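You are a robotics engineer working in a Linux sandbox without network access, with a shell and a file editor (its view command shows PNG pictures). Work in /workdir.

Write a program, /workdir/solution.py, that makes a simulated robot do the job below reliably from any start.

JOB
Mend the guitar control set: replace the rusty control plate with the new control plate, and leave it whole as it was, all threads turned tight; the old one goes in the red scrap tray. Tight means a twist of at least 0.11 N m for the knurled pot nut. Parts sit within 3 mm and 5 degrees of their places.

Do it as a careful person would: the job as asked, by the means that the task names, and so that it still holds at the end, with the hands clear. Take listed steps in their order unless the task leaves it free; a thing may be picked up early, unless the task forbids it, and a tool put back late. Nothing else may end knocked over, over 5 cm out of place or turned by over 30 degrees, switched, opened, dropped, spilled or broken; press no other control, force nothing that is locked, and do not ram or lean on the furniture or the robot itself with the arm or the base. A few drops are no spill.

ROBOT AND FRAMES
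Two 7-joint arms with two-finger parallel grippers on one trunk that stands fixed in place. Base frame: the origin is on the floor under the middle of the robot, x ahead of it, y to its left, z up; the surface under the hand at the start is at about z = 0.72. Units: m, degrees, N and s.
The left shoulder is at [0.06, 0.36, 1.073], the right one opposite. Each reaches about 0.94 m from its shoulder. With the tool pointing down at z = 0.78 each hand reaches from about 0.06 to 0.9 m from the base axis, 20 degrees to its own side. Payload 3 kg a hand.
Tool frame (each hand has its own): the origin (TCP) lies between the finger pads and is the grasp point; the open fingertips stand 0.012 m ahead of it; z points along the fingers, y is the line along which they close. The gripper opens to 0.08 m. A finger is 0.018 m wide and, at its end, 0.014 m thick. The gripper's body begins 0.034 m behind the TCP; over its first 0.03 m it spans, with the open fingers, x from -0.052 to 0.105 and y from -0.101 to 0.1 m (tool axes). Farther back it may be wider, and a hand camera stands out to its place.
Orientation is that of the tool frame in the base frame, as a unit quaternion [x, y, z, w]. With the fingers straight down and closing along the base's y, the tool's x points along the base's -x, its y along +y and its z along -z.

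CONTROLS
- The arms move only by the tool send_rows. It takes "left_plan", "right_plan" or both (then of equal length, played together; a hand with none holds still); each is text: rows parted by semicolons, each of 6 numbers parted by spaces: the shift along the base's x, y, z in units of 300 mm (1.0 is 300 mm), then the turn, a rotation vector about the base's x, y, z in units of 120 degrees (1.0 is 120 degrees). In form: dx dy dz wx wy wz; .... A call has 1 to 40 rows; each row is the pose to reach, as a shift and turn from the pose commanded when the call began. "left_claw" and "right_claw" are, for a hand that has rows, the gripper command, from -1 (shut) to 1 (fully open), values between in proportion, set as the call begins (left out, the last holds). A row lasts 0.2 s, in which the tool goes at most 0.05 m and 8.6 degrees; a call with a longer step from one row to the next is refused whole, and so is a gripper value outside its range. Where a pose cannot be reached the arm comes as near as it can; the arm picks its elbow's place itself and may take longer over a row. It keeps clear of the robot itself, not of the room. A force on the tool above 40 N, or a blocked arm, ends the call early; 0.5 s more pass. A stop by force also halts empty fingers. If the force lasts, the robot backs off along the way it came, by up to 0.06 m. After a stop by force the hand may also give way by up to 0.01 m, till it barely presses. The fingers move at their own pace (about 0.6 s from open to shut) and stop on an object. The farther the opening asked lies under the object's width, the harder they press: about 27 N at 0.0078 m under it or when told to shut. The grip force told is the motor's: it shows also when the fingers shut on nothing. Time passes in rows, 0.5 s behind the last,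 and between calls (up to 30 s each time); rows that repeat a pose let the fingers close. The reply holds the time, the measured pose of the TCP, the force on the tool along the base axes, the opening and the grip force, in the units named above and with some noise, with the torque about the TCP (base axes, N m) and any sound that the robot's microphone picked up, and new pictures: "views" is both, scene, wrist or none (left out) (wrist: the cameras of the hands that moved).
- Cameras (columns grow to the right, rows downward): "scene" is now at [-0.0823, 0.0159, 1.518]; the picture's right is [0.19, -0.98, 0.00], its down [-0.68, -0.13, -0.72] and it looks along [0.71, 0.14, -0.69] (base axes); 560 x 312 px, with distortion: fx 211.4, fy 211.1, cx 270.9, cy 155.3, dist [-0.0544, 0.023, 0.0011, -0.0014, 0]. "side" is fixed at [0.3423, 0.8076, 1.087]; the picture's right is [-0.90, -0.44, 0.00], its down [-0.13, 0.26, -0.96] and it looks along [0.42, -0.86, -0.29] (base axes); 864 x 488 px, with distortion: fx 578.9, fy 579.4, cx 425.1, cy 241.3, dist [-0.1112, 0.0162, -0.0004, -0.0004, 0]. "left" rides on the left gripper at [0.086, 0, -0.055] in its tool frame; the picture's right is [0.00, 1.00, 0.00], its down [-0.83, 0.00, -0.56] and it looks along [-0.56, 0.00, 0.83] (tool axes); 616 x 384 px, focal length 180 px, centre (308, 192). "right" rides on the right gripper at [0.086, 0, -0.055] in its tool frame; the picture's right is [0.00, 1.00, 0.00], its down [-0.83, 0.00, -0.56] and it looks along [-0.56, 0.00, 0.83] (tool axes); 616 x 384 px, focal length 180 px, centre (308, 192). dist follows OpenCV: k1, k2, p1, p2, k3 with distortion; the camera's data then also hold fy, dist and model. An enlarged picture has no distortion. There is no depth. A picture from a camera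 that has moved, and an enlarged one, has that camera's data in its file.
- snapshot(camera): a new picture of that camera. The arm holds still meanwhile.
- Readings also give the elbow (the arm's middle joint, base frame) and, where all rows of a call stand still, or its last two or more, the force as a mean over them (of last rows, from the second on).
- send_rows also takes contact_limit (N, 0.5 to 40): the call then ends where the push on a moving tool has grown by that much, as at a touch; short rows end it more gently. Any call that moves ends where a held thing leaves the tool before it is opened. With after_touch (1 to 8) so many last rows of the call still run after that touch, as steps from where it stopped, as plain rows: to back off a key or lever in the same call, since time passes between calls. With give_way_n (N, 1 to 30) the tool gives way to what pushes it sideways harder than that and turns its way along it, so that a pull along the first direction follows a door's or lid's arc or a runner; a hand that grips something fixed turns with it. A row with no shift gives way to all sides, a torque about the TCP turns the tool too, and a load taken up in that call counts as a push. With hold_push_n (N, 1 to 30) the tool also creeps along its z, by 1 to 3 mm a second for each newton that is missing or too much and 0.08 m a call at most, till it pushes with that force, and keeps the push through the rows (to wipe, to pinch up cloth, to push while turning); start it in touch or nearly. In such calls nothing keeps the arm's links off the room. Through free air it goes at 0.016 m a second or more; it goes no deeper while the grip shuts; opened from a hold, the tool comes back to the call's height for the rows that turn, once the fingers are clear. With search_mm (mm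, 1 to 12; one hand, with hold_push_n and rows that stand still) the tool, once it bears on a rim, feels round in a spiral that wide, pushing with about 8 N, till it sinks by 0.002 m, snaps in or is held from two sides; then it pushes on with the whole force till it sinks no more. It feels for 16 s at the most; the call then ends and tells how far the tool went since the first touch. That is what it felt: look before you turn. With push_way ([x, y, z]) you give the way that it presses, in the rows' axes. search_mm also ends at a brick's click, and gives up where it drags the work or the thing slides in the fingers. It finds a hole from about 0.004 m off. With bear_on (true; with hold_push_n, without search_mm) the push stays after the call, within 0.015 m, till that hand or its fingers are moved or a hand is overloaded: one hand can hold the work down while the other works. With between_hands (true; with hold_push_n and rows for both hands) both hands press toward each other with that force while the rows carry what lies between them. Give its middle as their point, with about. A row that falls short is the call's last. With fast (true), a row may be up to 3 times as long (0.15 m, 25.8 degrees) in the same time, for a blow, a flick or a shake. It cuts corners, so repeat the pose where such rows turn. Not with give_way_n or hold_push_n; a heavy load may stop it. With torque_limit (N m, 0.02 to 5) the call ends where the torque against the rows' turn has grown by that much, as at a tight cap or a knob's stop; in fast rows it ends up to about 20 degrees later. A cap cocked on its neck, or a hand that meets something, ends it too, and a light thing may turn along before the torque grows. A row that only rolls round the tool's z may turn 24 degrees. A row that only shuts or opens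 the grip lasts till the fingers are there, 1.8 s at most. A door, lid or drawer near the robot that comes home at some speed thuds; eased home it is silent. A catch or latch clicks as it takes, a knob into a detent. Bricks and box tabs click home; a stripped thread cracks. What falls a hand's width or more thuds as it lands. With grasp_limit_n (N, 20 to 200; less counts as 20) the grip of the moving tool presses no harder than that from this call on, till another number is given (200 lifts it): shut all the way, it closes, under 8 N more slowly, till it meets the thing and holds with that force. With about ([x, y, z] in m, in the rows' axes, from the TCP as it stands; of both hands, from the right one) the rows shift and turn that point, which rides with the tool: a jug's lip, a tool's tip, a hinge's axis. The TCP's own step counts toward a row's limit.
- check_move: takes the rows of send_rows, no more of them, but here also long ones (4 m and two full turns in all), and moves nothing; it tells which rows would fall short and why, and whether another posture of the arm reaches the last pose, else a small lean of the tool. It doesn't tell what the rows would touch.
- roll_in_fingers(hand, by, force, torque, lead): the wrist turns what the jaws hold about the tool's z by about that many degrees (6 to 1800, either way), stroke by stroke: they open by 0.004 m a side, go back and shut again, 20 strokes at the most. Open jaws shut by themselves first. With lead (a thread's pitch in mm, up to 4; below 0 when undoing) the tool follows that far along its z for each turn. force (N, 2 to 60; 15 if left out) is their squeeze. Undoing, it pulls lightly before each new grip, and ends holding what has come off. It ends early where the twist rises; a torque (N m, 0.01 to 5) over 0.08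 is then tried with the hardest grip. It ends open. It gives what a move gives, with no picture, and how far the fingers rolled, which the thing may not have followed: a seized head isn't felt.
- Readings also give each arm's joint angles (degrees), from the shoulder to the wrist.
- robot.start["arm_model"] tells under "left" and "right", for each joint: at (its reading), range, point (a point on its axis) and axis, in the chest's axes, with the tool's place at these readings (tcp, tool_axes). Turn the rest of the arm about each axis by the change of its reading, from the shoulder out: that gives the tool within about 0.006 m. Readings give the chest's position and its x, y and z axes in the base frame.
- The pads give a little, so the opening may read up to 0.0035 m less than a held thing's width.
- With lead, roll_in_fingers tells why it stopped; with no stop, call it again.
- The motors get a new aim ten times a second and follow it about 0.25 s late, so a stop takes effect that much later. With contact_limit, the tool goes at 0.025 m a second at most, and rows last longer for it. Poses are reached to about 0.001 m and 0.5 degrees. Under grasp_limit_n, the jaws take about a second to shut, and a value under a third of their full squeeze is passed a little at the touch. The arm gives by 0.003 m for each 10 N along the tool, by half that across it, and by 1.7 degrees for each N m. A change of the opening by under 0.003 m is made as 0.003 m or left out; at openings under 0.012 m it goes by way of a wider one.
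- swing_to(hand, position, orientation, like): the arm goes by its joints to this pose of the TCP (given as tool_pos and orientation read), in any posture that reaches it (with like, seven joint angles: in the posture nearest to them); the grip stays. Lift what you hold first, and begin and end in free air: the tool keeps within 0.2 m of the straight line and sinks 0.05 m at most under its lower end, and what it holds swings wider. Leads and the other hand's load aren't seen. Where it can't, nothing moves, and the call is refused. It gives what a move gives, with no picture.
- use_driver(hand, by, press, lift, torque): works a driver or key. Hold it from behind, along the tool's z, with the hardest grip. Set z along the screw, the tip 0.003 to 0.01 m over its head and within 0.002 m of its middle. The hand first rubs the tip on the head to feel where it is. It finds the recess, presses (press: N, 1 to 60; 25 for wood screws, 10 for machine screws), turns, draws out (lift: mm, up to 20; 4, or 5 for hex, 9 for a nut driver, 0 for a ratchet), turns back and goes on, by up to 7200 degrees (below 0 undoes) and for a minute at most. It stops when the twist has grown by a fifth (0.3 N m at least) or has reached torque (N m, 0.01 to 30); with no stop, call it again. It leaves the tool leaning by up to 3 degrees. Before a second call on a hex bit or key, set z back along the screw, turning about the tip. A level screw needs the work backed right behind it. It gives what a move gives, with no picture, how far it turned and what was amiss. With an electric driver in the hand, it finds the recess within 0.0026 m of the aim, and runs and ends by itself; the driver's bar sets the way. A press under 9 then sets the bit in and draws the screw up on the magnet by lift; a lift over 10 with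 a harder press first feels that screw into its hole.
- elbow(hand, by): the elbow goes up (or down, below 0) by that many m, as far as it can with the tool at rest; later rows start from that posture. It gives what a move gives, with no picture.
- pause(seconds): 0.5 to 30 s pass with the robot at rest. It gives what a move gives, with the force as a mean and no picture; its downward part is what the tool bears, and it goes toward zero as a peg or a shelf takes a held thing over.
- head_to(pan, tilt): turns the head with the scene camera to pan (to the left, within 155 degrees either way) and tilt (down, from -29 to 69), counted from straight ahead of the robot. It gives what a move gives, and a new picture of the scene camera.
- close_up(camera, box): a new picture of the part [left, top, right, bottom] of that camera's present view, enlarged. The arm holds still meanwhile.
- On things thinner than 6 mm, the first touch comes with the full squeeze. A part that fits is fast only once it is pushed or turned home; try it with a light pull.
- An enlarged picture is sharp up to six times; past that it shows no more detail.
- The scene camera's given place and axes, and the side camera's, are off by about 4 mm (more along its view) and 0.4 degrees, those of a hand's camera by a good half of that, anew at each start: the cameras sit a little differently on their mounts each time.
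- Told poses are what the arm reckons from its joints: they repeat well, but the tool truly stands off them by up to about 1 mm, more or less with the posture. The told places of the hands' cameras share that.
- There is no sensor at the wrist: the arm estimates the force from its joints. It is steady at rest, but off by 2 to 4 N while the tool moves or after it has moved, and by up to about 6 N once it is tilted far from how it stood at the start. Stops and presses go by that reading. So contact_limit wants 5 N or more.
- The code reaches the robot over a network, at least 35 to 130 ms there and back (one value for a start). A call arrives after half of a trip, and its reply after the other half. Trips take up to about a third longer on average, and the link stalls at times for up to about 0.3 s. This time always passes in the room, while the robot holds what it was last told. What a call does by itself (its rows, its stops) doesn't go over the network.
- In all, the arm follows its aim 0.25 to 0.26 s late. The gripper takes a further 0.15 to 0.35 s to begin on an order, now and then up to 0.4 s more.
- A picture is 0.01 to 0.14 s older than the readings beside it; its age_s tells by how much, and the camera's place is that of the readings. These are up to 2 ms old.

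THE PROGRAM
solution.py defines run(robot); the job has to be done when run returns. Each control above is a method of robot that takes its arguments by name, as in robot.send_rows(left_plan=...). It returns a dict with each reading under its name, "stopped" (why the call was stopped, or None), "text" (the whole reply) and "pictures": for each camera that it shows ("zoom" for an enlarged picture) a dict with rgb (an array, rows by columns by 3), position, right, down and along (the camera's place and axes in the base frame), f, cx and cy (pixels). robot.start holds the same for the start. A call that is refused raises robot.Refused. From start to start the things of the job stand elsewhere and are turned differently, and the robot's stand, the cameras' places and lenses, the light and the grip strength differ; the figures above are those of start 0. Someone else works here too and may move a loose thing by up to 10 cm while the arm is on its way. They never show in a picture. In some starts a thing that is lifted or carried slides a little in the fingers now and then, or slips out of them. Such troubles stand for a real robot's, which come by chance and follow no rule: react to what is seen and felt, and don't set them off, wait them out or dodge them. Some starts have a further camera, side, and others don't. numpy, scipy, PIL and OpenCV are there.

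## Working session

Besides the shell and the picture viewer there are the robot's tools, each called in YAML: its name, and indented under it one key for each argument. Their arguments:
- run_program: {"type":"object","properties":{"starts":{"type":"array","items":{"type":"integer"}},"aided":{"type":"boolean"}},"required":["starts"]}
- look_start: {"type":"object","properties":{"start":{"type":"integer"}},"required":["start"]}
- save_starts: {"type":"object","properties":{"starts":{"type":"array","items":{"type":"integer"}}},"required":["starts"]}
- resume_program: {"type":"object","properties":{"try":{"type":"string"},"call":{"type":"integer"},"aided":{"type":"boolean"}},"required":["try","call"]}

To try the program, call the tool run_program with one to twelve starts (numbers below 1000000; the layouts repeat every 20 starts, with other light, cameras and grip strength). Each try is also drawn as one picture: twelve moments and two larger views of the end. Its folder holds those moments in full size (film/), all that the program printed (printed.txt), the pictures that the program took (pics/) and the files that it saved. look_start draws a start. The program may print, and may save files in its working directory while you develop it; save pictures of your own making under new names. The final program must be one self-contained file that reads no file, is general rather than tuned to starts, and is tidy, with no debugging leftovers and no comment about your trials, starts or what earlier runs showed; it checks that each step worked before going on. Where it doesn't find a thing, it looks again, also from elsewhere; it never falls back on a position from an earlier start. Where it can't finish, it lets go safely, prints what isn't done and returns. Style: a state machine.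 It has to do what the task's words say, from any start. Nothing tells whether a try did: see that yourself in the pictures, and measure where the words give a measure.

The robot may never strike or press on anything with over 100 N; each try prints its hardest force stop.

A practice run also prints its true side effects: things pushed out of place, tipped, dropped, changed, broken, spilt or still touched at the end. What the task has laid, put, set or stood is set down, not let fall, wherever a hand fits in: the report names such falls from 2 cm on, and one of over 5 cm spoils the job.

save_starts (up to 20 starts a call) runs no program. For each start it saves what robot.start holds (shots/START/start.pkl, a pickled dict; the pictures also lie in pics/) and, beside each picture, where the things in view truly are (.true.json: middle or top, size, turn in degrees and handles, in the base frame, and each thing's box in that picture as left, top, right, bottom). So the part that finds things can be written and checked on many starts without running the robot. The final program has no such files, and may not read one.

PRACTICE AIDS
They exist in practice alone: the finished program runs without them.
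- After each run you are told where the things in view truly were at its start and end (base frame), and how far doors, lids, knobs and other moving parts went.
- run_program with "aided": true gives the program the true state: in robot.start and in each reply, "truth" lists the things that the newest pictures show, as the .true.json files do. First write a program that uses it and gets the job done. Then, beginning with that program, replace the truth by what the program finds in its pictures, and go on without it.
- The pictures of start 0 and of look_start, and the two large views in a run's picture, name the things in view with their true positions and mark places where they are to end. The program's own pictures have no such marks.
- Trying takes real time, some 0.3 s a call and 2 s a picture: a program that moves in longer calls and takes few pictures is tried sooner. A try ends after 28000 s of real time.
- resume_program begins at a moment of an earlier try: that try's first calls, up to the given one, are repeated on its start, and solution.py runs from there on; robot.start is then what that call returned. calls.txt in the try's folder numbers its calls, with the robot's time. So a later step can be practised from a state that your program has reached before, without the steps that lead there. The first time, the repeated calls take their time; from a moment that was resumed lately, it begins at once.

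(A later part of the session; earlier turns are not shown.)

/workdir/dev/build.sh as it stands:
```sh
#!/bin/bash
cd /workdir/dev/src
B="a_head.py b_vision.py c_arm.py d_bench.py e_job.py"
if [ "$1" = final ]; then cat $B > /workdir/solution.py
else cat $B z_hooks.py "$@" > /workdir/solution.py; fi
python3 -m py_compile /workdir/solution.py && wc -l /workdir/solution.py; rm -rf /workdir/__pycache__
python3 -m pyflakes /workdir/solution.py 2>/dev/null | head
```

```bash
cd /workdir/dev; cat src/e_job.py
```

```text
# ---------------------------------------------------------------- seeing and handling

class Worker:
    """The skills that the states share. One arm works at a time; the other waits aside."""

    def __init__(self, robot):
        self.robot, self.bench = robot, Bench()
        self.holder = self.bench.holder
        self.arms = [Arm(robot, "left"), Arm(robot, "right")]
        self.arm, self.clutter, self.attempt = None, None, 0

    def engage(self, arm):
        if self.arm not in (None, arm):
            self.arm.withdraw()
        self.arm = arm
        if not arm.calibrated:
            self.calibrate()
        return arm

    def engage_for(self, part):
        seat = self.bench.seat(part)
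        return self.engage(min(self.arms, key=lambda arm: apart(arm.shoulder, seat) - 0.02 * (arm is self.arm)))

    def view(self, place, zoom):
        view, held = self.arm.look(place, zoom), self.bench.held
        if held:
            view.block_out(held.shape, compose(view.hand, held.in_hand))
        return view

    def view_from(self, place, heading, height, zoom, back=0.0):
        arm = self.arm
        heading = arm.neutral(place) + np.clip(wrap(heading - arm.neutral(place)), -145, 145)
        arm.travel(arm.drawn_in(hand_pose(place[:3] + height * UP - back * direction(heading), heading)))
        return self.view(place, zoom)

    def accept(self, thing, pose, share, needed=None):
        """Takes over a fitted pose if enough of the thing's edges confirm it; tells whether they do."""
        confirmed = share > (needed or thing.least_share) * (1 if self.arm.calibrated else 0.6)
        if confirmed:
            thing.pose, thing.lost = pose, False
        return confirmed

    def measure(self, thing, target=None):
        """Measures a thing from where the hand is; tells whether it is seen."""
        view = self.view(thing.pose if target is None else target, thing.zoom)
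        ahead = np.r_[direction(self.arm.heading(view.hand)), 0, 0, 0]
        guesses = [thing.pose + offset * MM * ahead for offset in (0, -2.5, 2.5)]
        return self.accept(thing, *best_fit([view], thing.shape, guesses, thing.spread))

    def sight(self, thing, target=None):
        if not self.measure(thing, target):
            thing.lost = True
            raise Setback(f"the {thing.name} is not where it was")

    def confirm(self, thing, guesses):
        """Checks from two sides whether a thing has one of these poses."""
        views = [self.view_from(guesses[0], self.holder.facing + turn * self.arm.side, 0.12, thing.zoom)
                 for turn in (0, -90)]
        needed = thing.sure_share - 0.03 * self.attempt
        return self.accept(thing, *best_fit(views, thing.shape, guesses, thing.search_spread), needed)

    def calibrate(self):
        """Finds the camera's mount from views all round the holder."""
        arm, holder = self.arm, self.holder
        arm.travel(arm.drawn_in(hand_pose(point_on(holder.pose, height=0.13), holder.facing)))
        self.sight(holder)
        middle = point_on(holder.pose, height=0.035)
        views = [self.view_from(middle, arm.neutral(middle) + turn * arm.side, height, 2)
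                 for turn, height in ((140, 0.065), (70, 0.10), (0, 0.075), (-70, 0.10), (-140, 0.065))]
        mount, pose = arm.mount.copy(), holder.pose
        for reaches in ((14, 12, 10, 8, 6), (8, 6, 4, 3), (6, 4, 3, 2, 2)):
            pose, share = fit(views, holder.shape, pose, holder.spread, reaches, mount)
        if share < 0.55:
            holder.lost = True
            raise Setback(f"the {arm.name} camera's views of the holder disagree")
        arm.mount, arm.calibrated, holder.pose = mount, True, pose
        if self.bench.board is None:
            self.bench.board = level_pose(pose, holder.facing)

    def views_round(self, centre, radius):
        """Wide views of a part of the bench, from one side after another."""
        for turn, back in ((0, 0.04), (-70, 0.02), (60, 0.02)):
            yield self.view_from(centre, self.holder.facing + turn * self.arm.side, 0.10 + radius / 2, 1.3, back)

    def trace(self, plate):
        """Looks for a plate that has fallen; tells whether it is found."""
        views = list(self.views_round(np.r_[plate.pose[:2], BOARD_Z], 0.15))
        ground = Relief(self.bench, plate, plate.pose).heights
        guesses = fallen_plate_poses(views, plate.pose, (20 + 8 * self.attempt) * MM, ground)
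        return self.accept(plate, *best_fit(views, plate.shape, guesses, plate.search_spread), 0.75 - 0.03 * self.attempt)

    def search(self, thing, around, radius, known):
        """Looks for a thing that stands level, leaving out the known things; tells whether it is found."""
        centre = np.r_[around[:2], BOARD_Z]
        for view in self.views_round(centre, radius):
            for other in known:
                view.block_out(other.shape, self.bench.where(other))
            for pose, merit in candidates([view], thing.look, centre, radius):
                guesses = [guess for z in thing.levels for guess in thing.postures(view.same_sight(pose, z))]
                if merit > max(0.5 - 0.1 * self.attempt, 0.3) and self.holder.depth(pose) < FREE_BEHIND and self.confirm(thing, guesses):
                    return True
        return False

    def hover(self, thing, aim, height):
        """Comes over the pose of the hand that aim() gives, measures the thing, and returns the corrected aim.

        A plate in the hand hides the holder under it, so with one the holder is measured from beside.
        """
        arm = self.arm
        if np.isinf(arm.effort(aim())):
            raise Setback(f"the {thing.name} is out of the {arm.name} hand's reach")
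        aside = 0.07 if thing is self.holder and isinstance(self.bench.held, Plate) else 0
        arm.travel(min((compose(raised(aim(), height), level_pose([0, way, 0])) for way in (aside, -aside)),
                       key=arm.stretch))
        self.sight(thing, raised(aim(), -0.03) if thing is self.holder else None)
        arm.travel(raised(aim(), height))
        if self.bench.held:
            self.check_grip(self.bench.held)
        return aim()

    def over_pot(self, part, height, above=0.035):
        """Comes over the pose that has the hand at that height above the part's seat."""
        return self.hover(self.holder, lambda: hand_pose(self.bench.seat(part)[:3] + height * UP, self.holder.facing),
                          above)

    def scan_bench(self):
        """Maps how far from bare the bench is on the robot's side of the holder."""
        centre = np.r_[self.holder.pose[:2], BOARD_Z] - 0.12 * direction(self.holder.facing)
        grid = level_grid(centre, 0.2, CELL)
        logs, _, shown = level_maps([self.view_from(centre, self.holder.facing, 0.16, 1.15, 0.01)], grid, BOARD_Z)
        slopes = np.sqrt(sum((slope ** 2).sum(2) for slope in np.gradient(logs, axis=(0, 1))))
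        self.clutter = grid, cv2.blur(slopes + 1 - shown, (2, 2))

    def hand_for(self, place, heading):
        """The pose of the hand that holds its part at a place, as upright as the hand can lean."""
        part = self.bench.held
        hand = hand_pose(np.zeros(3), heading, np.clip(part.lean, LEAN_BACK, LEAN_AHEAD))
        return hand + np.r_[place[:3] - compose(hand, part.in_hand)[:3], 0, 0, 0]

    def free_spot(self, part):
        """The pose of the hand that has the held part on a bare patch near its seat, off the plates' way."""
        if self.clutter is None:
            self.scan_bench()
        (grid, clutter), self.clutter = self.clutter, None
        facing, relief = self.holder.facing, Relief(self.bench, part, self.holder.pose)
        footprint = (stencils(rectangle(26, 60, 0), facing, CELL)[1] > 0).astype(np.uint8)
        cost = cv2.dilate(clutter + (relief.heights(grid, padded=True) > relief.floor), footprint)
        cost += np.linalg.norm(grid - self.bench.seat(part)[:2], axis=2) + 0.2 * (self.holder.depth(grid) > -PLATE_LANE)
        cost[self.holder.depth(grid) > 0] = np.inf
        hand, gripper = self.hand_for(TABLE_Z * UP, facing), gripper_points(part.width + PLAY)
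        for index in np.argsort(cost, axis=None)[:np.sum(cost < 0.8)]:
            goal = hand + np.r_[grid.reshape(-1, 2)[index], 0, 0, 0, 0]
            if np.isfinite(self.arm.effort(goal)) and not relief.clashes(gripper, goal):
                return raised(goal, relief.heights(goal) - TABLE_Z)
        raise Setback(f"there is no bare place for the {part.name}")

    def laying(self, plate, pose):
        """The easier of the two poses of the hand that have the held plate lie there."""
        return min((compose(goal, inverse(plate.in_hand)) for goal in plate.postures(pose)), key=self.arm.effort)

    def plan_grip(self, part, heading):
        """The arm and its hand's pose in the part's frame that suit both ends of the part's way, and their clashes."""
        pose, goals = self.bench.where(part), self.bench.goals(part)
        relief, gripper, plans = Relief(self.bench, part, pose), gripper_points(part.width + PLAY), []
        for drawback, hand in part.grips(pose, heading):
            grip, clashes = compose(inverse(pose), hand), relief.clashes(gripper, hand)
            for arm in self.arms:
                delivery = min([arm.effort(compose(goal, grip)) for goal in goals] + [40])
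                cost = drawback + arm.effort(hand) + delivery + 0.5 * (arm is not self.arm)
                plans.append((cost + 200 * np.sqrt(clashes), arm, grip, clashes))
        cost, *plan = min(plans, key=lambda plan: plan[0])
        if np.isinf(cost):
            raise Setback(f"the {part.name} is out of reach")
        return plan

    def free_shift(self, plate):
        """The shortest slide that takes a plate downhill to where it lies flat and the fingers fit round it."""
        relief, gripper = Relief(self.bench, plate, plate.pose), gripper_points(plate.width + PLAY + 6 * MM)
        face = np.mgrid[-80:80:33j, -16:16:9j, 4:5].reshape(3, -1).T * MM
        flat = level_pose(np.r_[plate.pose[:2], relief.floor - 2.5 * MM], plate.pose[5])
        downhill = direction(bearing(turn_of(plate.pose).apply(UP))) if plate.rolled else None
        grips = [hand for drawback, hand in plate.grips(flat, 0) if drawback == 0]

        def cost(shift):
            step = np.r_[shift, 0, 0, 0]
            way = sum(relief.clashes(face, plate.pose + share * step) for share in np.linspace(0.1, 1, 8))
            room = min(relief.clashes(gripper, hand + step) + 100 * all(np.isinf(arm.effort(hand + step)) for arm in self.arms)
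                       for hand in grips)
            uphill = downhill is not None and shift @ downhill < 12 * MM
            return np.linalg.norm(shift) + 0.1 * (np.sqrt(way) + np.sqrt(relief.clashes(face, flat + step) + room) + uphill)

        return min((length * MM * direction(plate.pose[5] + turn) for length in (15, 25, 35, 50, 70, 95, 125)
                    for turn in range(0, 360, 10)), key=cost)

    def plan_drag(self, plate, shift):
        """The arm, and its hand's pose in the plate's frame, that slide the plate by that shift."""
        relief, gripper = Relief(self.bench, plate, plate.pose), gripper_points(0)
        end = np.r_[shift[:2], relief.floor - plate.pose[2], 0, 0, 0]
        plans = []
        for drawback, hand in plate.touches():
            clashes = sum(relief.clashes(gripper, hand + share * end) for share in (0, 0.5, 1))
            plans += [(drawback + arm.effort(hand) + arm.effort(hand + end) + 200 * np.sqrt(clashes), arm, hand)
                      for arm in self.arms]
        cost, arm, hand = min(plans, key=lambda plan: plan[0])
        if np.isinf(cost):
            raise Setback(f"the {plate.name} is out of reach")
        return arm, compose(inverse(plate.pose), hand)

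    def check_grip(self, part):
        if not part.fills(self.arm.opening):
            raise Setback(f"the {part.name} is not in the fingers")

    def clasp(self, part, squeeze=200):
        self.arm.rest(0, grasp_limit_n=squeeze)
        self.check_grip(part)

    def take(self, part, pose):
        """Notes that the part, which is at that pose, now goes with the hand."""
        part.status, part.in_hand = Status.HELD, compose(inverse(self.arm.pose), pose)

    def lift_off(self, part, pose, height, pace=4 * MM):
        """Lifts the clasped part from that pose."""
        status = part.status
        self.take(part, pose)
        if not self.arm.hoist(height, pace) and part.fills(self.arm.opening):
            self.release(part, status)
            raise Setback(f"the {part.name} is held back")
        self.check_grip(part)

    def release(self, part, status):
        part.status, part.pose, part.askew = status, compose(self.arm.pose, part.in_hand), False
        self.arm.rest(self.arm.opening + PLAY)

    def set_down(self, part, goal, levels):
        """Lowers the held part till it, or a fingertip, touches one of these levels; lets go and looks at it."""
        arm = self.arm
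        arm.travel(raised(goal, 0.05))
        arm.settle(raised(goal, arm.pose[2] - goal[2]))
        if not (arm.lift(-36 * MM, 5 * MM, contact_limit=9) or arm.feel(32 * MM)) or not arm.gripping:
            raise Setback(f"the {part.name} met nothing to rest on")
        self.release(part, Status.LOOSE)
        lowest = min(part.pose[2], arm.pose[2] - FINGERTIP)
        part.pose = level_pose(np.r_[part.pose[:2], min(levels, key=lambda z: abs(z - lowest))], part.pose[5])
        arm.rise_to(arm.pose[2] + 0.04)
        self.sight(part)

    def gauge(self, plate):
        """Measures how a plate sits in the fingers."""
        expected = compose(self.arm.pose, plate.in_hand)
        view = self.arm.look(expected, plate.zoom)
        slid = [compose(raised(expected, -drop * MM), [0, 0, 0, 0, pitch, 0]) for drop in (0, 3) for pitch in (0, -7, 7)]
        pose, share = best_fit([view], plate.shape, slid, (3 * MM, 3 * MM, 3 * MM, 2, 3, 3))
        if share < 0.55:
            raise Setback(f"the {plate.name} is not seen in the fingers")
        plate.in_hand = compose(inverse(view.hand), pose)

    def gap_under(self, plate, pose):
        """How far the plate, at that pose, is above its seat at the pots."""
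        return max(point_on(pose, along)[2] for along in POTS) - self.bench.seat(plate)[2]

    def grip_knob(self, knob):
        """Shuts the fingers on a knob that is on its shaft."""
        self.arm.rest(knob.width + PLAY)
        self.arm.descend(self.over_pot(knob, knob.handle[2]))
        self.clasp(knob)

    def straddle(self, nut):
        """Lowers the open fingers round a nut on its pot; returns the place at which they just clear the plate."""
        arm = self.arm
        arm.rest(nut.width + PLAY)
        floor = self.over_pot(nut, FINGERTIP)
        arm.descend(raised(floor, 4 * MM))
        if not arm.feel(12 * MM):
            raise Setback("the fingers did not meet the plate")
        place = np.r_[floor[:2], arm.pose[2] + 0.8 * MM]
        arm.lift(1.5 * MM)
        return place

    def stroke(self, nut, place, angle):
        """Swings the open fingers back, shuts them on the nut and turns it, following its thread."""
        arm = self.arm
        heading = arm.neutral(place) - np.sign(angle) * STROKE / 2
        arm.roll(heading - arm.heading(arm.pose))
        arm.settle(hand_pose(place + max(-angle * LEAD, 0) * UP, heading), 0.8 * MM)
        self.clasp(nut, NUT_SQUEEZE)
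        arm.roll(angle, angle * LEAD)


# ---------------------------------------------------------------- the state machine

class Mender(Worker):
    """Each state is the method of its name. It works on the subject, and next_state() then chooses what follows."""
    MOST_ATTEMPTS, MOST_VISITS = 6, 24

    def __init__(self, robot):
        super().__init__(robot)
        self.subject, self.trouble = None, None
        self.visits, self.setbacks, self.snaps_before = Counter(), Counter(), 0

    def work(self):
        state = State.SURVEY
        while state is not State.END:
            self.attempt = self.setbacks[state, self.subject]
            self.visits[state, self.subject] += 1
            if self.visits[state, self.subject] > self.MOST_VISITS:
                state, self.trouble = State.GIVE_UP, "the work goes round in circles"
            try:
                state = getattr(self, state.name.lower())(self.subject) or self.next_state()
            except (Setback, self.robot.Refused) as trouble:
                state = self.note_setback(state, trouble)

    def note_setback(self, state, trouble):
        self.trouble = trouble
        self.setbacks[state, self.subject] += 1
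        count = self.setbacks[state, self.subject]
        if isinstance(self.subject, Part) and count % 2 == 0 and state not in (State.FIND, State.PICK_UP, State.DRAG_PLATE):
            self.subject.askew = True
        return State.RECOVER if count < self.MOST_ATTEMPTS else State.GIVE_UP

    def next_state(self):
        bench = self.bench
        if not any(arm.calibrated for arm in self.arms):
            return State.SURVEY
        self.subject = next((thing for thing in bench.things if thing.lost), None)
        if self.subject:
            return State.FIND
        stripping = bench.old.status is not Status.SCRAPPED
        in_the_way = [part for part in bench.parts if bench.lies_on(part, self.holder, 0.11, 0.05)]
        to_strip = [part for part in bench.knobs + bench.nuts if part.fitted and stripping]
        self.subject = part = bench.held or next(iter(in_the_way + to_strip + bench.undone()), None)
        if part is None:
            return State.INSPECT
        if part.status is Status.LOOSE:
            return State.PICK_UP
        if part.fitted:
            return part.take_off if stripping or part.askew else part.fasten
        if part is bench.old:
            return State.SCRAP_PLATE
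        if part.askew or abs(part.lean) > part.lean_limit or part is not bench.undone()[0]:
            return State.PARK
        return part.put_on

    def survey(self, _):
        """Finds the holder, first from where the hands are and then from other places."""
        centre, self.arm = np.array([0.62, 0.0, BOARD_Z]), None
        for arm in self.arms if self.attempt else ():
            ahead, turn = ((0.5, 0), (0.42, 25), (0.58, -25))[self.attempt % 3]
            arm.travel(hand_pose([ahead, 0.22 * arm.side, 1.02], -turn * arm.side))
        views = [arm.look(centre, 1) for arm in self.arms]
        self.holder.pose, merit = candidates(views, HOLDER_LOOK, centre, 0.36)[0]
        if merit < 0.5:
            raise Setback("the holder is not to be seen")
        for arm in self.arms:
            arm.withdraw()
        self.engage_for(self.bench.knobs[0])
        self.bench.tray.lost = self.bench.new.lost = True

    def find(self, thing):
        """Looks for a thing where it would fall, then on the bare bench, then on top of the other things."""
        around, radius = (self.holder.pose, 0.3) if thing.pose is None else (thing.pose, 0.3 if self.attempt else 0.15)
        if isinstance(thing, Plate):
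            if thing.pose is not None and self.trace(thing):
                return
        elif isinstance(thing, Part) and apart(around, self.bench.seat(thing)) < 0.03:
            if self.confirm(thing, [raised(self.bench.seat(thing), height) for height in thing.perches]):
                return
        others = self.bench.others(thing)
        alike = [other for other in others if type(other) is type(thing)]
        if not (self.search(thing, around, radius, others) or self.search(thing, around, radius, alike)):
            raise Setback(f"the {thing.name} is not to be seen")
        if thing is self.bench.new and self.bench.rack is None:
            self.bench.rack = thing.pose

    def pull_knob(self, knob):
        self.engage_for(knob)
        self.scan_bench()
        self.grip_knob(knob)
        self.lift_off(knob, self.bench.seat(knob), SHAFT_TOP - KNOB_SEAT + 7 * MM, 2 * MM)

    def undo_nut(self, nut):
        arm = self.engage_for(nut)
        self.scan_bench()
        place = self.straddle(nut)
        for count in range(2 * THREAD_STROKES):
            self.stroke(nut, place, STROKE)
            if count >= THREAD_STROKES - 2 and arm.yields_to_pull():
                break
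            arm.rest(nut.width + PLAY)
        else:
            raise Setback(f"the {nut.name} does not come off")
        self.lift_off(nut, raised(self.bench.seat(nut), THREAD_TOP - NUT_SEAT + 2 * MM), SHAFT_TOP - THREAD_TOP + 5 * MM)

    def pick_up(self, part):
        """Takes up a part. A rusty plate that has fallen into the tray, and defies the fingers there, is left."""
        bench, drags = self.bench, self.visits[State.DRAG_PLATE, part]
        if part is bench.old and self.attempt + drags > 3 and bench.lies_on(part, bench.tray, 0.03, 0.035):
            part.status = Status.SCRAPPED
            return None
        arm, grip, clashes = self.plan_grip(part, self.holder.facing + (0, 0, 45, -45, 90, -90)[self.attempt])
        if isinstance(part, Plate) and not part.fitted and drags < self.MOST_ATTEMPTS:
            if clashes >= 1 or part.rolled or drags < self.attempt // 2:
                return State.DRAG_PLATE
        self.engage(arm).rest(part.width + PLAY)
        hand = self.hover(self.holder if part.fitted else part, lambda: compose(bench.where(part), grip), 0.05)
        arm.descend(raised(hand, 7 * MM))
        arm.feel(15 * MM)
        arm.lift(max(hand[2] - arm.pose[2], 0.8 * MM))
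        arm.settle(raised(hand, arm.pose[2] - hand[2]))
        if not part.fitted:
            self.measure(part)
        self.clasp(part)
        part.askew |= apart(grip, part.handle) > 3 * MM
        self.lift_off(part, bench.where(part), 0.035)

    def drag_plate(self, plate):
        """Presses the shut fingers on a plate that lies aslant or hemmed in, and slides it toward a better place."""
        shift = self.free_shift(plate)
        shift *= min(1, 0.07 / np.linalg.norm(shift))
        arm, touch = self.plan_drag(plate, shift)
        self.engage(arm).rest(0)
        self.hover(plate, lambda: compose(plate.pose, touch), 0.05)
        if not (arm.lift(-35 * MM, 5 * MM, contact_limit=9) or arm.feel(30 * MM)):
            raise Setback(f"the fingers did not meet the {plate.name}")
        plate.pose, plate.lost = plate.pose + np.r_[0.7 * shift, 0, 0, 0], True
        count = int(np.ceil(np.linalg.norm(shift) / (2 * MM)))
        arm.play(np.outer(np.arange(1, count + 1) / count, np.r_[shift, 0, 0, 0]), hold_push_n=6, push_way=[0, 0, -1])
        arm.rise_to(CLEAR_Z)

    def park(self, part):
        rack = self.bench.rack
        if isinstance(part, Plate):
            self.set_down(part, self.laying(part, rack), [rack[2]])
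        else:
            self.set_down(part, self.free_spot(part), (BOARD_Z, TABLE_Z))

    def scrap_plate(self, plate):
        tray = self.bench.tray

        def aim():
            return self.laying(plate, raised(tray.pose, TRAY_FLOOR))

        self.hover(tray, aim, 0.09)
        if not plate.askew:
            self.gauge(plate)
        self.set_down(plate, aim(), [tray.pose[2] + TRAY_FLOOR])
        if not self.bench.lies_on(plate, tray, 0.02, 0.03):
            raise Setback(f"the {plate.name} is not in the tray")
        plate.status = Status.SCRAPPED

    def fit_plate(self, plate):
        arm = self.arm

        def aim():
            return compose(self.bench.seat(plate), inverse(plate.in_hand))

        self.gauge(plate)
        self.hover(self.holder, aim, 0.05)
        self.gauge(plate)
        arm.descend(raised(aim(), 0.03))
        self.gauge(plate)
        arm.descend(raised(aim(), 0.026))
        if arm.feel(14 * MM):
            raise Setback(f"the {plate.name} does not pass the shafts")
        arm.settle(raised(aim(), 0.012))
        arm.feel(20 * MM)
        self.gauge(plate)
        if self.gap_under(plate, compose(arm.pose, plate.in_hand)) > 5 * MM:
            arm.rest(hold_push_n=8, search_mm=2)
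            arm.feel(12 * MM, 8)
        self.release(plate, Status.LOOSE)
        arm.rise_to(arm.pose[2] + 0.05)
        guesses = [raised(self.bench.seat(plate), height) for height in plate.perches]
        plate.lost = not self.accept(plate, *best_fit([self.view(plate.pose, plate.zoom)], plate.shape, guesses,
                                                      plate.search_spread))
        if plate.lost or self.gap_under(plate, plate.pose) > 2.5 * MM:
            raise Setback(f"the {plate.name} has not gone down over the pots")
        plate.status = Status.FAST

    def start_nut(self, nut):
        arm = self.arm
        top = self.over_pot(nut, THREAD_TOP - NUT_SEAT + abs(nut.in_hand[2]))
        top = hand_pose(top[:3], arm.neutral(top) + STROKE / 2)
        arm.move(raised(top, 0.026))
        arm.descend(raised(top, 8 * MM))
        if not arm.feel(15 * MM, 6):
            raise Setback(f"the {nut.name} did not meet its thread")
        arm.lift(-1 * MM)
        arm.roll(-STROKE, -STROKE * LEAD)
        self.check_grip(nut)
        self.release(nut, Status.SEATED)

    def tighten_nut(self, nut):
        """Runs the nut down and turns on till the fingers slip on its knurl, which takes more than the twist asked."""
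        arm = self.engage_for(nut)
        place = self.straddle(nut)
        for count in range(2 * THREAD_STROKES):
            run_down = count >= THREAD_STROKES
            self.stroke(nut, place, -STROKE / 3 if run_down else -STROKE)
            if count == 1 and arm.yields_to_pull():
                self.take(nut, raised(self.bench.seat(nut), THREAD_TOP - NUT_SEAT + 2 * MM))
                raise Setback(f"the {nut.name} has not caught its thread")
            tight = run_down and arm.slips_round()
            arm.rest(nut.width + PLAY)
            if tight:
                break
        else:
            raise Setback(f"the {nut.name} does not get tight")
        self.over_pot(nut, FINGERTIP)
        seat = self.bench.seat(nut)
        view = self.view(seat, nut.zoom)
        view.block_out(shifted(SHAFT, nut.seat[0]), self.holder.pose)
        pose, _ = best_fit([view], nut.shape, [raised(seat, height * MM) for height in (0, 2, 4)], (0, 0, 1 * MM, 0, 0, 0))
        if pose[2] - seat[2] > 1.8 * MM:
            raise Setback(f"the {nut.name} is jammed above the plate")
        nut.status = Status.FAST

    def fit_knob(self, knob):
        arm = self.arm
        self.snaps_before = arm.snaps
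        home = self.hover(self.holder, lambda: self.hand_for(self.bench.seat(knob), self.holder.facing), 0.035)
        arm.descend(raised(home, SHAFT_TOP - KNOB_SEAT + 7 * MM))
        arm.feel(28 * MM, 10)
        if arm.pose[2] - home[2] > 7 * MM:
            arm.rest(hold_push_n=8, search_mm=1 + self.attempt // 2)
        if abs(arm.pose[2] - home[2]) > 7 * MM:
            raise Setback(f"the {knob.name} does not go onto its shaft")
        self.check_grip(knob)
        self.release(knob, Status.SEATED)

    def press_knob(self, knob):
        """Pushes on the knob's top. If it is not heard to snap home, a light pull tells whether it is fast."""
        arm = self.arm
        arm.rise_to(self.bench.seat(knob)[2] + KNOB_HEIGHT + FINGERTIP + 0.012)
        arm.rest(0)
        top = self.over_pot(knob, KNOB_HEIGHT + FINGERTIP, 0.015)
        arm.descend(raised(top, 6 * MM))
        arm.feel(24 * MM, KNOB_PUSH)
        arm.rise_to(top[2] + 0.015)
        if arm.snaps == self.snaps_before:
            self.grip_knob(knob)
            if arm.yields_to_pull():
                self.take(knob, raised(self.bench.seat(knob), 3 * MM))
                raise Setback(f"the {knob.name} is not fast")
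            arm.rest(knob.width + PLAY)
        knob.status = Status.FAST

    def inspect(self, _):
        arm = self.arm
        arm.travel(arm.drawn_in(hand_pose(point_on(self.holder.pose, height=0.11), self.holder.facing)))
        self.sight(self.holder)
        arm.withdraw()
        print("The new plate is on, the nuts are tight, the knobs are fast and the rusty plate is in the tray.")
        return State.END

    def recover(self, _):
        """Notes a part that has left the fingers, lets go of what is not to be carried, and rises clear.

        Low down, fingers that have lost a part may have shut on something that stands there.
        """
        arm, part = self.arm, self.bench.held
        self.clutter = None
        if arm is None:
            return
        arm.rest()
        low = arm.pose[2] < CLEAR_Z - 10 * MM
        if part and not (arm.gripping and (not low or part.fills(arm.opening) and arm.hoist(CLEAR_Z - arm.pose[2]))):
            self.release(part, Status.LOOSE)
            part.lost = True
        elif not part and arm.gripping:
            arm.rest(arm.opening + PLAY)
        if arm.pose[2] < CLEAR_Z - 2 * MM:
            arm.lift(CLEAR_Z - arm.pose[2], 5 * MM)

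    def give_up(self, _):
        """Sets down what is held, takes the hands away and tells what is left to do."""
        failures = (Setback, self.robot.Refused)
        with suppress(*failures):
            self.recover(None)
            if self.bench.held is self.bench.old:
                self.scrap_plate(self.bench.old)
            elif self.bench.held:
                self.park(self.bench.held)
        with suppress(*failures):
            if self.bench.held:
                self.arm.lift(TABLE_Z - self.arm.pose[2], 8 * MM, contact_limit=5)
                self.release(self.bench.held, Status.LOOSE)
        for arm in self.arms:
            with suppress(*failures):
                arm.withdraw()
        left = self.bench.undone() + [part for part in self.bench.parts if part.fitted and self.bench.old.fitted]
        names = ", ".join(dict.fromkeys(part.name for part in left)) or "the last check"
        print(f"Stopped: {self.trouble}. Not done: {names}.")
        return State.END


def run(robot):
    Mender(robot).work()
```

```bash
cd /workdir/dev; cat src/z_hooks.py src/x5.py src/x3.py; cat show.sh; ls /workdir; ls /workdir/* -d
```

```text
# ---------------------------------------------------------------- DEV HOOKS
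import pickle as _pk, traceback as _tb, time as _time
np.set_printoptions(precision=1, suppress=True, linewidth=200)
_log = open('log.txt', 'w'); _META = []; _FITS = []; _T = {'t': 0, 'n': 0, 'truth': {}}
def _L(*a):
    _log.write(f"{_T['n']:4d} {_T['t']:6.1f} " + ' '.join(str(x) for x in a) + '\n'); _log.flush()
def _P(p): return str(np.r_[np.array(p[:3]) * 1000, p[3:]])
_read = Arm.read
def _read2(self, r):
    _read(self, r); _T['t'] = r['t']; _T['r'] = r; _T['arm'] = self; return r
Arm.read = _read2
class _Robot:
    def __init__(s, r): s._r = r; s.start = r.start; s.Refused = r.Refused
    def __getattr__(s, k):
        f = getattr(s._r, k)
        def g(**a):
            _T['n'] += 1; r = f(**a)
            if r.get('pictures'):
                _META.append(dict(n=_T['n'], t=_T['t'], truth=r.get('truth'), cam=a.get('camera')))
                cur = {}
                for t in r.get('truth') or []:
                    if 'centre' in t: cur.setdefault(t['name'], []).append((t['centre'], t.get('yaw'), t.get('tilt')))
                for n, v in cur.items():
                    for e in v:
                        if e not in _T['truth'].setdefault(n, []): _L('      TRUE', n, *e)
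                    _T['truth'][n] = (_T['truth'][n] + v)[-6:] if len(v) == 1 and 'kn' in n else v
            return r
        return g
_play = Arm.play
def _play2(self, rows, opening=None, **k):
    s = _play(self, rows, opening, **k); r = _T['r']; h = self.name
    extra = [l[:170] for l in r['text'].split('\n') if not l.startswith(('t:', 'left_', 'right_', 'chest', 'head', 'right j', 'left j'))]
    tl = np.degrees(np.arccos(np.clip(-turn_of(self.pose).apply([0, 0, 1])[2], -1, 1)))
    _L('   ', h[0], len(rows), _P(np.array(rows[-1])), '' if opening is None else f'o={opening*1000:.0f}', k or '', '->', self.pose[:3] * 1000,
       f'h={self.heading(self.pose):.1f} tl={tl:.1f} w={self.opening*1000:.1f} g={r[h+"_grip_force"]} F={r[h+"_force"]} Mz={r[h+"_moment"][2]}', extra or '')
    return s
Arm.play = _play2
_vinit = View.__init__
def _vinit2(self, picture, hand, opening, mount):
    _vinit(self, picture, hand, opening, mount)
    self.n = _T['n']
    if _META and _META[-1]['n'] == self.n:
        _META[-1].update(hand=hand.copy(), opening=opening, mount=mount.copy(), f=picture['f'], cx=picture['cx'], cy=picture['cy'], told=picture['position'])
View.__init__ = _vinit2
_fit, _best = fit, best_fit
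def _note(views, shape, pose, spread, p, q, extra=''):
    name = next((n for n in ('KNOB', 'NUT', 'PLATE', 'TRAY') if globals()[n] is shape), 'HOLDER'); b = _T['job'].bench
    _L('  fit', name, [v.n for v in views], f'q={q:.2f}', _P(p), 'd', _P(p - pose), extra)
    _FITS.append(dict(name=name, views=[v.n for v in views], start=np.array(pose), pose=p.copy(), q=q, spread=spread, state=_T.get('state'), fitted=[x.fitted for x in b.parts],
                      held=b.held and (b.held.name, b.held.in_hand.copy())))
def fit(views, shape, pose, spread, *a, **k):
    p, q = _fit(views, shape, pose, spread, *a, **k)
    if len(a) > 1: _note(views, shape, pose, spread, p, q, _P(a[1]))
    return p, q
def best_fit(views, shape, guesses, spread):
    p, q = _best(views, shape, guesses, spread); _note(views, shape, guesses[0], spread, p, q); return p, q
_cand = candidates
def candidates(views, look, *a, **k):
    c = _cand(views, look, *a, **k); _L('  cand', [v.n for v in views], [f'{m:.2f} {_P(p[[0,1,2,5]])}' for p, m in c]); return c
def _wrapm(name):
    f = getattr(Mender, name)
    def g(self, *a, **k):
        _T['job'] = self
        if name in _STATES: _T['state'] = name; _snap(self, name); _save()
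        _L('==' if name in _STATES else ' -', name, *[getattr(x, 'name', '') for x in a])
        try: return f(self, *a, **k)
        except Exception as e:
            if name in _STATES: _L('!! SETBACK', name, e); 'was stopped on its way' in str(e) and _T['arm'].opening < .001 or _print('!', _T['n'], name, str(e)[:60])
            raise
    setattr(Mender, name, g)
_SNAP = {}
def _snap(job, name):
    _SNAP[_T['n']] = dict(state=name, things=[{k: (v.name if k == 'status' else v.tolist() if hasattr(v, 'tolist') else v) for k, v in vars(t).items() if k in ('pose', 'lost', 'status', 'in_hand', 'askew')} for t in job.bench.things],
        arms=[(a.mount.tolist(), a.calibrated) for a in job.arms], fix=[None if p is None else p.tolist() for p in (job.bench.board, job.bench.rack)], arm=job.arm and job.arm.name)
def _restore(robot, S):
    job = Mender(robot); _T['job'] = job
    for t, d in zip(job.bench.things, S['things']):
        for k, v in d.items(): setattr(t, k, Status[v] if k == 'status' else np.array(v) if isinstance(v, list) else v)
    for a, (m, c) in zip(job.arms, S['arms']):
        a.mount, a.calibrated = np.array(m), c
        if a.name == S['arm']: job.arm = a
    job.survey = lambda _: None; job.bench.board, job.bench.rack = [np.array(p) for p in S['fix']]
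    return job
def _save(): _pk.dump(dict(meta=_META, fits=_FITS, snap=_SNAP), open('meta.pkl', 'wb'))
_STATES = [s.name.lower() for s in State if s is not State.END]
for _n in _STATES + ['calibrate', 'search', 'free_spot']: _wrapm(_n)
_print = print; _run = run
def run(robot):
    t0 = _time.process_time()
    try: _run(_Robot(robot))
    except Exception:
        _L(_tb.format_exc()); _print(_tb.format_exc()[-300:])
    _save(); _print('calls', _T['n'], 't', _T['t'], 'cpu', round(_time.process_time() - t0))

_D = dict(left=None, count=0, MAX=99)
_DP = dict(Plate=1, Knob=0, Nut=0)
_take = Worker.take
def _take2(self, part, pose):
    _take(self, part, pose)
    if 'rng' not in _D: _D['rng'] = np.random.default_rng(int(abs(self.robot.start['left_tool_pos'][0]) * 1e4) + int(self.robot.start['pictures']['left']['rgb'].sum()) % 1000)
    g = _D['rng']; _D['left'] = None; n = _D.setdefault(part.name, 0)
    if g.random() < _DP[type(part).__name__] and _D['count'] < _D['MAX'] and n < 3: _D['left'] = g.uniform(0.03, 0.40 if isinstance(part, Plate) else 0.25)
Worker.take = _take2
_play3 = Arm.play
def _play4(self, rows, opening=None, **k):
    rows = np.array(rows, float); job = _T.get('job')
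    if job and job.bench.held and _D['left'] is not None and opening is None and self.gripping and 'hold_push_n' not in k:
        run = np.cumsum(np.linalg.norm(np.diff(np.r_[np.zeros((1, 3)), rows[:, :3]], axis=0), axis=1))
        if run[-1] > _D['left']:
            i = int(np.searchsorted(run, _D['left'])); f = (_D['left'] - (run[i - 1] if i else 0)) / (run[i] - (run[i - 1] if i else 0))
            part = rows[:i + 1].copy(); part[i] = rows[i] * f + (rows[i - 1] if i else 0) * (1 - f)
            _D['left'] = None
            if _play3(self, part, None, **k): return True
            _D['count'] += 1; job.setbacks.clear(); job.visits.clear(); _D[job.bench.held.name] += 1; _L('DROP', job.bench.held.name); _print('DROP', _T['n'], _T['state'], job.bench.held.name)
            _play3(self, [np.zeros(6)], self.opening + .014); _play3(self, [np.zeros(6)], 0)
            return True
        _D['left'] -= run[-1]
    return _play3(self, rows, opening, **k)
Arm.play = _play4

def _stop(self, nut): _print('PLATE FITTED'); self.arm.withdraw(); return State.END
Mender.start_nut = _stop
_dp = Mender.drag_plate
def _dp2(self, plate): _print(' drag', _T['n'], _P(plate.pose)); return _dp(self, plate)
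Mender.drag_plate = _dp2

_D = dict(left=None, count=0, MAX=5)
_DP = dict(Plate=0.7, Knob=0.25, Nut=0.3)
_take = Worker.take
def _take2(self, part, pose):
    _take(self, part, pose)
    if 'rng' not in _D: _D['rng'] = np.random.default_rng(int(abs(self.robot.start['left_tool_pos'][0]) * 1e4) + int(self.robot.start['pictures']['left']['rgb'].sum()) % 1000)
    g = _D['rng']; _D['left'] = None; n = _D.setdefault(part.name, 0)
    if g.random() < _DP[type(part).__name__] and _D['count'] < _D['MAX'] and n < 1: _D['left'] = g.uniform(0.021, 0.42 if isinstance(part, Plate) else 0.25)
Worker.take = _take2
_play3 = Arm.play
def _play4(self, rows, opening=None, **k):
    rows = np.array(rows, float); job = _T.get('job')
    if job and job.bench.held and _D['left'] is not None and opening is None and self.gripping and 'hold_push_n' not in k:
        run = np.cumsum(np.linalg.norm(np.diff(np.r_[np.zeros((1, 3)), rows[:, :3]], axis=0), axis=1))
        if run[-1] > _D['left']:
            i = int(np.searchsorted(run, _D['left'])); f = (_D['left'] - (run[i - 1] if i else 0)) / (run[i] - (run[i - 1] if i else 0))
            part = rows[:i + 1].copy(); part[i] = rows[i] * f + (rows[i - 1] if i else 0) * (1 - f)
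            _D['left'] = None
            if _play3(self, part, None, **k): return True
            _D['count'] += 1; _D[job.bench.held.name] += 1; _L('DROP', job.bench.held.name); _print('DROP', _T['n'], _T['state'], job.bench.held.name)
            _play3(self, [np.zeros(6)], self.opening + .014); _play3(self, [np.zeros(6)], 0)
            return True
        _D['left'] -= run[-1]
    return _play3(self, rows, opening, **k)
Arm.play = _play4
#!/bin/bash
# show.sh run from to
awk -v a=$2 -v b=$3 '$1>=a && $1<=b' /workdir/runs/$1/log.txt | sed -E 's/ +/ /g; s/\[ /[/g; s/.?"?stopped in row ([0-9]+).*/STOP\1/; s/contact_limit/cl/; s/ tl=0\.[0-9]//' | grep -v "TRUE \(harness\|repair\|blue\|red tape\)" | cut -c1-${4:-170}
dev
pics
runs
shots
solution.py
start0
/workdir/dev
/workdir/pics
/workdir/runs
/workdir/shots
/workdir/solution.py
/workdir/start0
```

```bash
cd /workdir/dev; ./build.sh x5.py
```

```text
1533 /workdir/solution.py
```

run_program:
  starts: [100,101,102,103,104,105]
  aided: true

```text
start 100: the program ran to its end; ended at 934 s after 492 calls; force stops 0; side effects: cp old was dropped, not set down; rusty control plate was let fall 6 cm into its place; picture: runs/032_start100/film.png
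truly, at the start (base frame, m): new control plate middle [0.695, 0.315, 0.739], turned -90.0 degrees; knurled pot nut middle [0.735, 0.116, 0.775], turned -90.0 degrees; knurled control knob middle [0.735, 0.116, 0.79], turned -90.0 degrees; knurled pot nut middle [0.735, 0.062, 0.775], turned -90.0 degrees; knurled control knob middle [0.735, 0.062, 0.79], turned -90.0 degrees; rusty control plate middle [0.735, 0.12, 0.771], turned -90.0 degrees; scrap tray top [0.745, -0.08, 0.733], turned -90.0 degrees; red scrap tray middle [0.745, -0.08, 0.74], turned -90.0 degrees; harness holder middle [0.735, 0.12, 0.761], turned -90.0 degrees; repair parts board middle [0.745, 0.12, 0.729], turned -90.0 degrees
truly, at the end (base frame, m): new control plate middle [0.735, 0.121, 0.771], turned -90.0 degrees; knurled pot nut middle [0.584, 0.164, 0.723], turned 22.0 degrees; knurled control knob middle [0.579, 0.085, 0.73], turned -90.0 degrees; knurled pot nut middle [0.593, 0.05, 0.723], turned 112.0 degrees; knurled control knob middle [0.613, 0.082, 0.73], turned -90.0 degrees; rusty control plate middle [0.742, -0.082, 0.734], turned 180.0 degrees; scrap tray top [0.745, -0.082, 0.733], turned -90.0 degrees
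DROP 218 scrap_plate rusty plate
DROP 254 scrap_plate rusty plate
 drag 264 [ 747.3  -61.4  733.    -1.6    0.2 -175.8]
DROP 316 fit_plate new plate
 drag 326 [677.1 254.7 735.1  18.   -0.9 -87.4]
 drag 341 [667.  264.5 728.8  -0.6  -0.  -87.8]
 drag 356 [617.5 281.5 720.4  -0.6  -0.3 -88.7]
DROP 385 fit_plate new plate
DROP 411 fit_plate new plate
! 434 fit_plate the new plate is not seen in the fingers
! 443 park the new plate is not where it was
PLATE FITTED
calls 492 t 933.8 cpu 86

start 101: the program ran to its end; ended at 1033 s after 531 calls; force stops 1, the hardest at 40 N; side effects: none; picture: runs/032_start101/film.png
truly, at the start (base frame, m): new control plate middle [0.645, 0.115, 0.739], turned -90.0 degrees; knurled pot nut middle [0.685, -0.084, 0.775], turned -90.0 degrees; knurled control knob middle [0.685, -0.084, 0.79], turned -90.0 degrees; knurled pot nut middle [0.685, -0.138, 0.775], turned -90.0 degrees; knurled control knob middle [0.685, -0.138, 0.79], turned -90.0 degrees; rusty control plate middle [0.685, -0.08, 0.771], turned -90.0 degrees; scrap tray top [0.695, -0.28, 0.733], turned -90.0 degrees; red scrap tray middle [0.695, -0.28, 0.74], turned -90.0 degrees; harness holder middle [0.685, -0.08, 0.761], turned -90.0 degrees; repair parts board middle [0.695, -0.08, 0.729], turned -90.0 degrees
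truly, at the end (base frame, m): new control plate middle [0.684, -0.079, 0.771], turned -91.0 degrees; knurled pot nut middle [0.534, -0.034, 0.723], turned -23.0 degrees; knurled control knob middle [0.532, -0.118, 0.73], turned -90.0 degrees; knurled pot nut middle [0.538, -0.254, 0.723], turned -23.0 degrees; knurled control knob middle [0.564, -0.122, 0.73], turned -90.0 degrees; rusty control plate middle [0.695, -0.28, 0.734], turned 180.0 degrees; scrap tray top [0.695, -0.28, 0.733], turned -90.0 degrees; red scrap tray middle [0.695, -0.28, 0.74], turned -90.0 degrees
DROP 225 scrap_plate rusty plate
DROP 269 fit_plate new plate
 drag 279 [621.1 -16.2 730.3  -3.7  -0.2 -89.4]
 drag 307 [592.8  -9.7 729.2  -0.3  -0.2 -81.9]
 drag 321 [573.7  -6.3 725.   11.8  -1.4 -85.4]
 drag 336 [558.4  26.1 720.7   0.2   0.1 -86.3]
DROP 364 fit_plate new plate
DROP 391 fit_plate new plate
 drag 401 [577.3   5.4 724.7  17.3  -0.7 -87.9]
 drag 416 [562.   41.4 720.2   0.6   0.2 -87.3]
! 446 fit_plate the left hand was stopped on its way
! 476 pick_up the new plate is not in the fingers
PLATE FITTED
calls 531 t 1033.0 cpu 101

start 102: the program ran to its end; ended at 890 s after 473 calls; force stops 0; side effects: cp old was dropped, not set down; rusty control plate was let fall 7 cm into its place; picture: runs/032_start102/film.png
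truly, at the start (base frame, m): new control plate middle [0.545, 0.165, 0.739], turned -90.0 degrees; knurled pot nut middle [0.585, -0.034, 0.775], turned -90.0 degrees; knurled control knob middle [0.585, -0.034, 0.79], turned -90.0 degrees; knurled pot nut middle [0.585, -0.088, 0.775], turned -90.0 degrees; knurled control knob middle [0.585, -0.088, 0.79], turned -90.0 degrees; rusty control plate middle [0.585, -0.03, 0.771], turned -90.0 degrees; scrap tray top [0.595, -0.23, 0.733], turned -90.0 degrees; red scrap tray middle [0.595, -0.23, 0.74], turned -90.0 degrees; blue flannel middle [0.73, -0.451, 0.737], its own corners [[0.7, -0.378, 0.721], [0.656, -0.479, 0.722], [0.753, -0.547, 0.727], [0.804, -0.371, 0.723]], 30% lying open; harness holder middle [0.585, -0.03, 0.761], turned -90.0 degrees; repair parts board middle [0.595, -0.03, 0.729], turned -90.0 degrees; repair leaflet middle [0.844, -0.12, 0.853], turned -89.0 degrees
truly, at the end (base frame, m): new control plate middle [0.586, -0.031, 0.771], turned -90.0 degrees; knurled pot nut middle [0.435, 0.009, 0.723], turned 65.0 degrees; knurled control knob middle [0.429, -0.072, 0.73], turned -91.0 degrees; knurled pot nut middle [0.453, -0.223, 0.723], turned 67.0 degrees; knurled control knob middle [0.463, -0.073, 0.73], turned -90.0 degrees; rusty control plate middle [0.589, -0.2, 0.746], turned 46.0 degrees; scrap tray top [0.583, -0.214, 0.733], turned -88.0 degrees; red scrap tray middle [0.583, -0.214, 0.74], turned -88.0 degrees; blue flannel middle [0.73, -0.451, 0.737], its own corners [[0.7, -0.378, 0.721], [0.656, -0.479, 0.722], [0.753, -0.547, 0.727], [0.804, -0.371, 0.723]], 30% lying open
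DROP 207 scrap_plate rusty plate
 drag 217 [ 618.8 -142.   736.   -23.6   -1.1 -167.8]
DROP 246 scrap_plate rusty plate
 drag 256 [ 618.  -207.6  746.3    5.3   -9.1   56.1]
 drag 271 [ 611.1 -186.9  746.6    6.1   -8.8   54.7]
 drag 286 [ 620.  -199.3  746.3    7.1   -8.4   51.4]
 drag 301 [ 607.5 -193.4  746.5    8.9   -8.3   49.9]
 drag 316 [ 593.1 -189.5  746.2   10.3   -8.5   46.7]
DROP 361 fit_plate new plate
DROP 386 fit_plate new plate
DROP 421 fit_plate new plate
! 423 fit_plate the new plate does not pass the shafts
PLATE FITTED
calls 473 t 889.5 cpu 90

start 103: the program ran to its end; ended at 581 s after 344 calls; force stops 0; side effects: none; picture: runs/032_start103/film.png
truly, at the start (base frame, m): new control plate middle [0.695, 0.165, 0.739], turned -90.0 degrees; knurled pot nut middle [0.735, -0.034, 0.775], turned -90.0 degrees; knurled control knob middle [0.735, -0.034, 0.79], turned -90.0 degrees; knurled pot nut middle [0.735, -0.088, 0.775], turned -90.0 degrees; knurled control knob middle [0.735, -0.088, 0.79], turned -90.0 degrees; rusty control plate middle [0.735, -0.03, 0.771], turned -90.0 degrees; scrap tray top [0.745, -0.23, 0.733], turned -90.0 degrees; red scrap tray middle [0.745, -0.23, 0.74], turned -90.0 degrees; harness holder middle [0.735, -0.03, 0.761], turned -90.0 degrees; repair parts board middle [0.745, -0.03, 0.729], turned -90.0 degrees
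truly, at the end (base frame, m): new control plate middle [0.734, -0.031, 0.771], turned -90.0 degrees; knurled pot nut middle [0.585, -0.002, 0.723], turned -23.0 degrees; knurled control knob middle [0.58, -0.072, 0.73], turned -90.0 degrees; knurled pot nut middle [0.589, -0.197, 0.723], turned -24.0 degrees; knurled control knob middle [0.613, -0.072, 0.73], turned -90.0 degrees; rusty control plate middle [0.742, -0.23, 0.734], turned -179.0 degrees; scrap tray top [0.745, -0.23, 0.733], turned -90.0 degrees
DROP 257 fit_plate new plate
DROP 282 fit_plate new plate
DROP 322 fit_plate new plate
PLATE FITTED
calls 344 t 581.3 cpu 26

start 104: the program ran to its end; ended at 1242 s after 612 calls; force stops 1, the hardest at 40 N; side effects: none; picture: runs/032_start104/film.png
truly, at the start (base frame, m): new control plate middle [0.545, 0.265, 0.739], turned -90.0 degrees; knurled pot nut middle [0.585, 0.066, 0.775], turned -90.0 degrees; knurled control knob middle [0.585, 0.066, 0.79], turned -90.0 degrees; knurled pot nut middle [0.585, 0.012, 0.775], turned -90.0 degrees; knurled control knob middle [0.585, 0.012, 0.79], turned -90.0 degrees; rusty control plate middle [0.585, 0.07, 0.771], turned -90.0 degrees; scrap tray top [0.595, -0.13, 0.733], turned -90.0 degrees; red scrap tray middle [0.595, -0.13, 0.74], turned -90.0 degrees; repair leaflet middle [0.818, 0.002, 0.853], turned -90.0 degrees; blue flannel middle [0.73, -0.351, 0.737], its own corners [[0.7, -0.278, 0.721], [0.656, -0.379, 0.722], [0.753, -0.447, 0.727], [0.804, -0.271, 0.723]], 30% lying open; harness holder middle [0.585, 0.07, 0.761], turned -90.0 degrees; repair parts board middle [0.595, 0.07, 0.729], turned -90.0 degrees
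truly, at the end (base frame, m): new control plate middle [0.583, 0.068, 0.771], turned -92.0 degrees; knurled pot nut middle [0.434, 0.114, 0.723], turned 112.0 degrees; knurled control knob middle [0.467, 0.065, 0.73], turned -90.0 degrees; knurled pot nut middle [0.428, -0.13, 0.723], turned 112.0 degrees; knurled control knob middle [0.429, 0.01, 0.73], turned -90.0 degrees; rusty control plate middle [0.593, -0.128, 0.734], turned 180.0 degrees; scrap tray top [0.596, -0.126, 0.733], turned -90.0 degrees; blue flannel middle [0.73, -0.351, 0.737], its own corners [[0.7, -0.278, 0.721], [0.656, -0.379, 0.722], [0.753, -0.447, 0.727], [0.804, -0.271, 0.723]], 30% lying open
DROP 235 scrap_plate rusty plate
! 237 scrap_plate the rusty plate met nothing to rest on
! 294 find the rusty plate is not to be seen
DROP 338 fit_plate new plate
 drag 348 [525.5 143.4 734.7  -1.    3.  -90.1]
! 372 pick_up the new plate is not in the fingers
! 378 pick_up the new plate is not where it was
 drag 386 [490.4 165.8 729.7  -0.    0.3 -90.6]
 drag 401 [479.  167.5 725.7  11.4  -0.2 -89.2]
 drag 416 [459.5 171.4 721.2  -2.7  -0.1 -84.4]
 drag 430 [453.7 198.3 720.9  -0.5   0.4 -84. ]
DROP 460 fit_plate new plate
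 drag 470 [456.1 192.2 721.   -3.8  -0.1 -84.6]
DROP 498 fit_plate new plate
 drag 508 [507.2  85.7 729.5  -2.2   0.1 -89.6]
 drag 523 [498.3 145.5 730.    0.4   0.4 -88.3]
 drag 537 [480.6 176.8 726.3  21.9  -0.9 -87.7]
 drag 551 [457.9 214.7 720.7  -2.1   0.3 -88.2]
PLATE FITTED
calls 612 t 1241.5 cpu 139

start 105: the program ran to its end; ended at 916 s after 479 calls; force stops 0; side effects: none; picture: runs/032_start105/film.png
truly, at the start (base frame, m): new control plate middle [0.545, 0.215, 0.739], turned -90.0 degrees; knurled pot nut middle [0.585, 0.016, 0.775], turned -90.0 degrees; knurled control knob middle [0.585, 0.016, 0.79], turned -90.0 degrees; knurled pot nut middle [0.585, -0.038, 0.775], turned -90.0 degrees; knurled control knob middle [0.585, -0.038, 0.79], turned -90.0 degrees; rusty control plate middle [0.585, 0.02, 0.771], turned -90.0 degrees; scrap tray top [0.595, -0.18, 0.733], turned -90.0 degrees; red scrap tray middle [0.595, -0.18, 0.74], turned -90.0 degrees; harness holder middle [0.585, 0.02, 0.761], turned -90.0 degrees; repair parts board middle [0.595, 0.02, 0.729], turned -90.0 degrees; repair leaflet middle [0.834, 0.041, 0.853], turned -90.0 degrees; red tape gun middle [0.93, 0.446, 0.749], turned -90.0 degrees
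truly, at the end (base frame, m): new control plate middle [0.584, 0.019, 0.771], turned -90.0 degrees; knurled pot nut middle [0.435, 0.062, 0.723], turned 48.0 degrees; knurled control knob middle [0.431, -0.018, 0.73], turned -90.0 degrees; knurled pot nut middle [0.456, -0.161, 0.723], turned -26.0 degrees; knurled control knob middle [0.463, -0.022, 0.73], turned -90.0 degrees; rusty control plate middle [0.595, -0.18, 0.734], turned -180.0 degrees; scrap tray top [0.595, -0.18, 0.733], turned -90.0 degrees; blue flannel middle [0.73, -0.401, 0.737], its own corners [[0.7, -0.328, 0.721], [0.656, -0.429, 0.722], [0.753, -0.497, 0.727], [0.804, -0.321, 0.723]], 30% lying open; red scrap tray middle [0.595, -0.18, 0.74], turned -90.0 degrees
DROP 221 scrap_plate rusty plate
DROP 242 scrap_plate rusty plate
DROP 299 fit_plate new plate
DROP 325 fit_plate new plate
DROP 350 fit_plate new plate
 drag 360 [536.5  20.3 736.5  28.2  -1.2 -88.2]
 drag 376 [493.3  60.6 729.5   1.4  -0.1 -90.5]
 drag 390 [479.8 100.7 725.6  14.6  -0.3 -88.2]
 drag 405 [464.2 141.  720.3   2.6  -0.2 -89. ]
 drag 420 [453.8 174.3 719.8   2.5  -0.3 -89. ]
PLATE FITTED
calls 479 t 916.1 cpu 83
```

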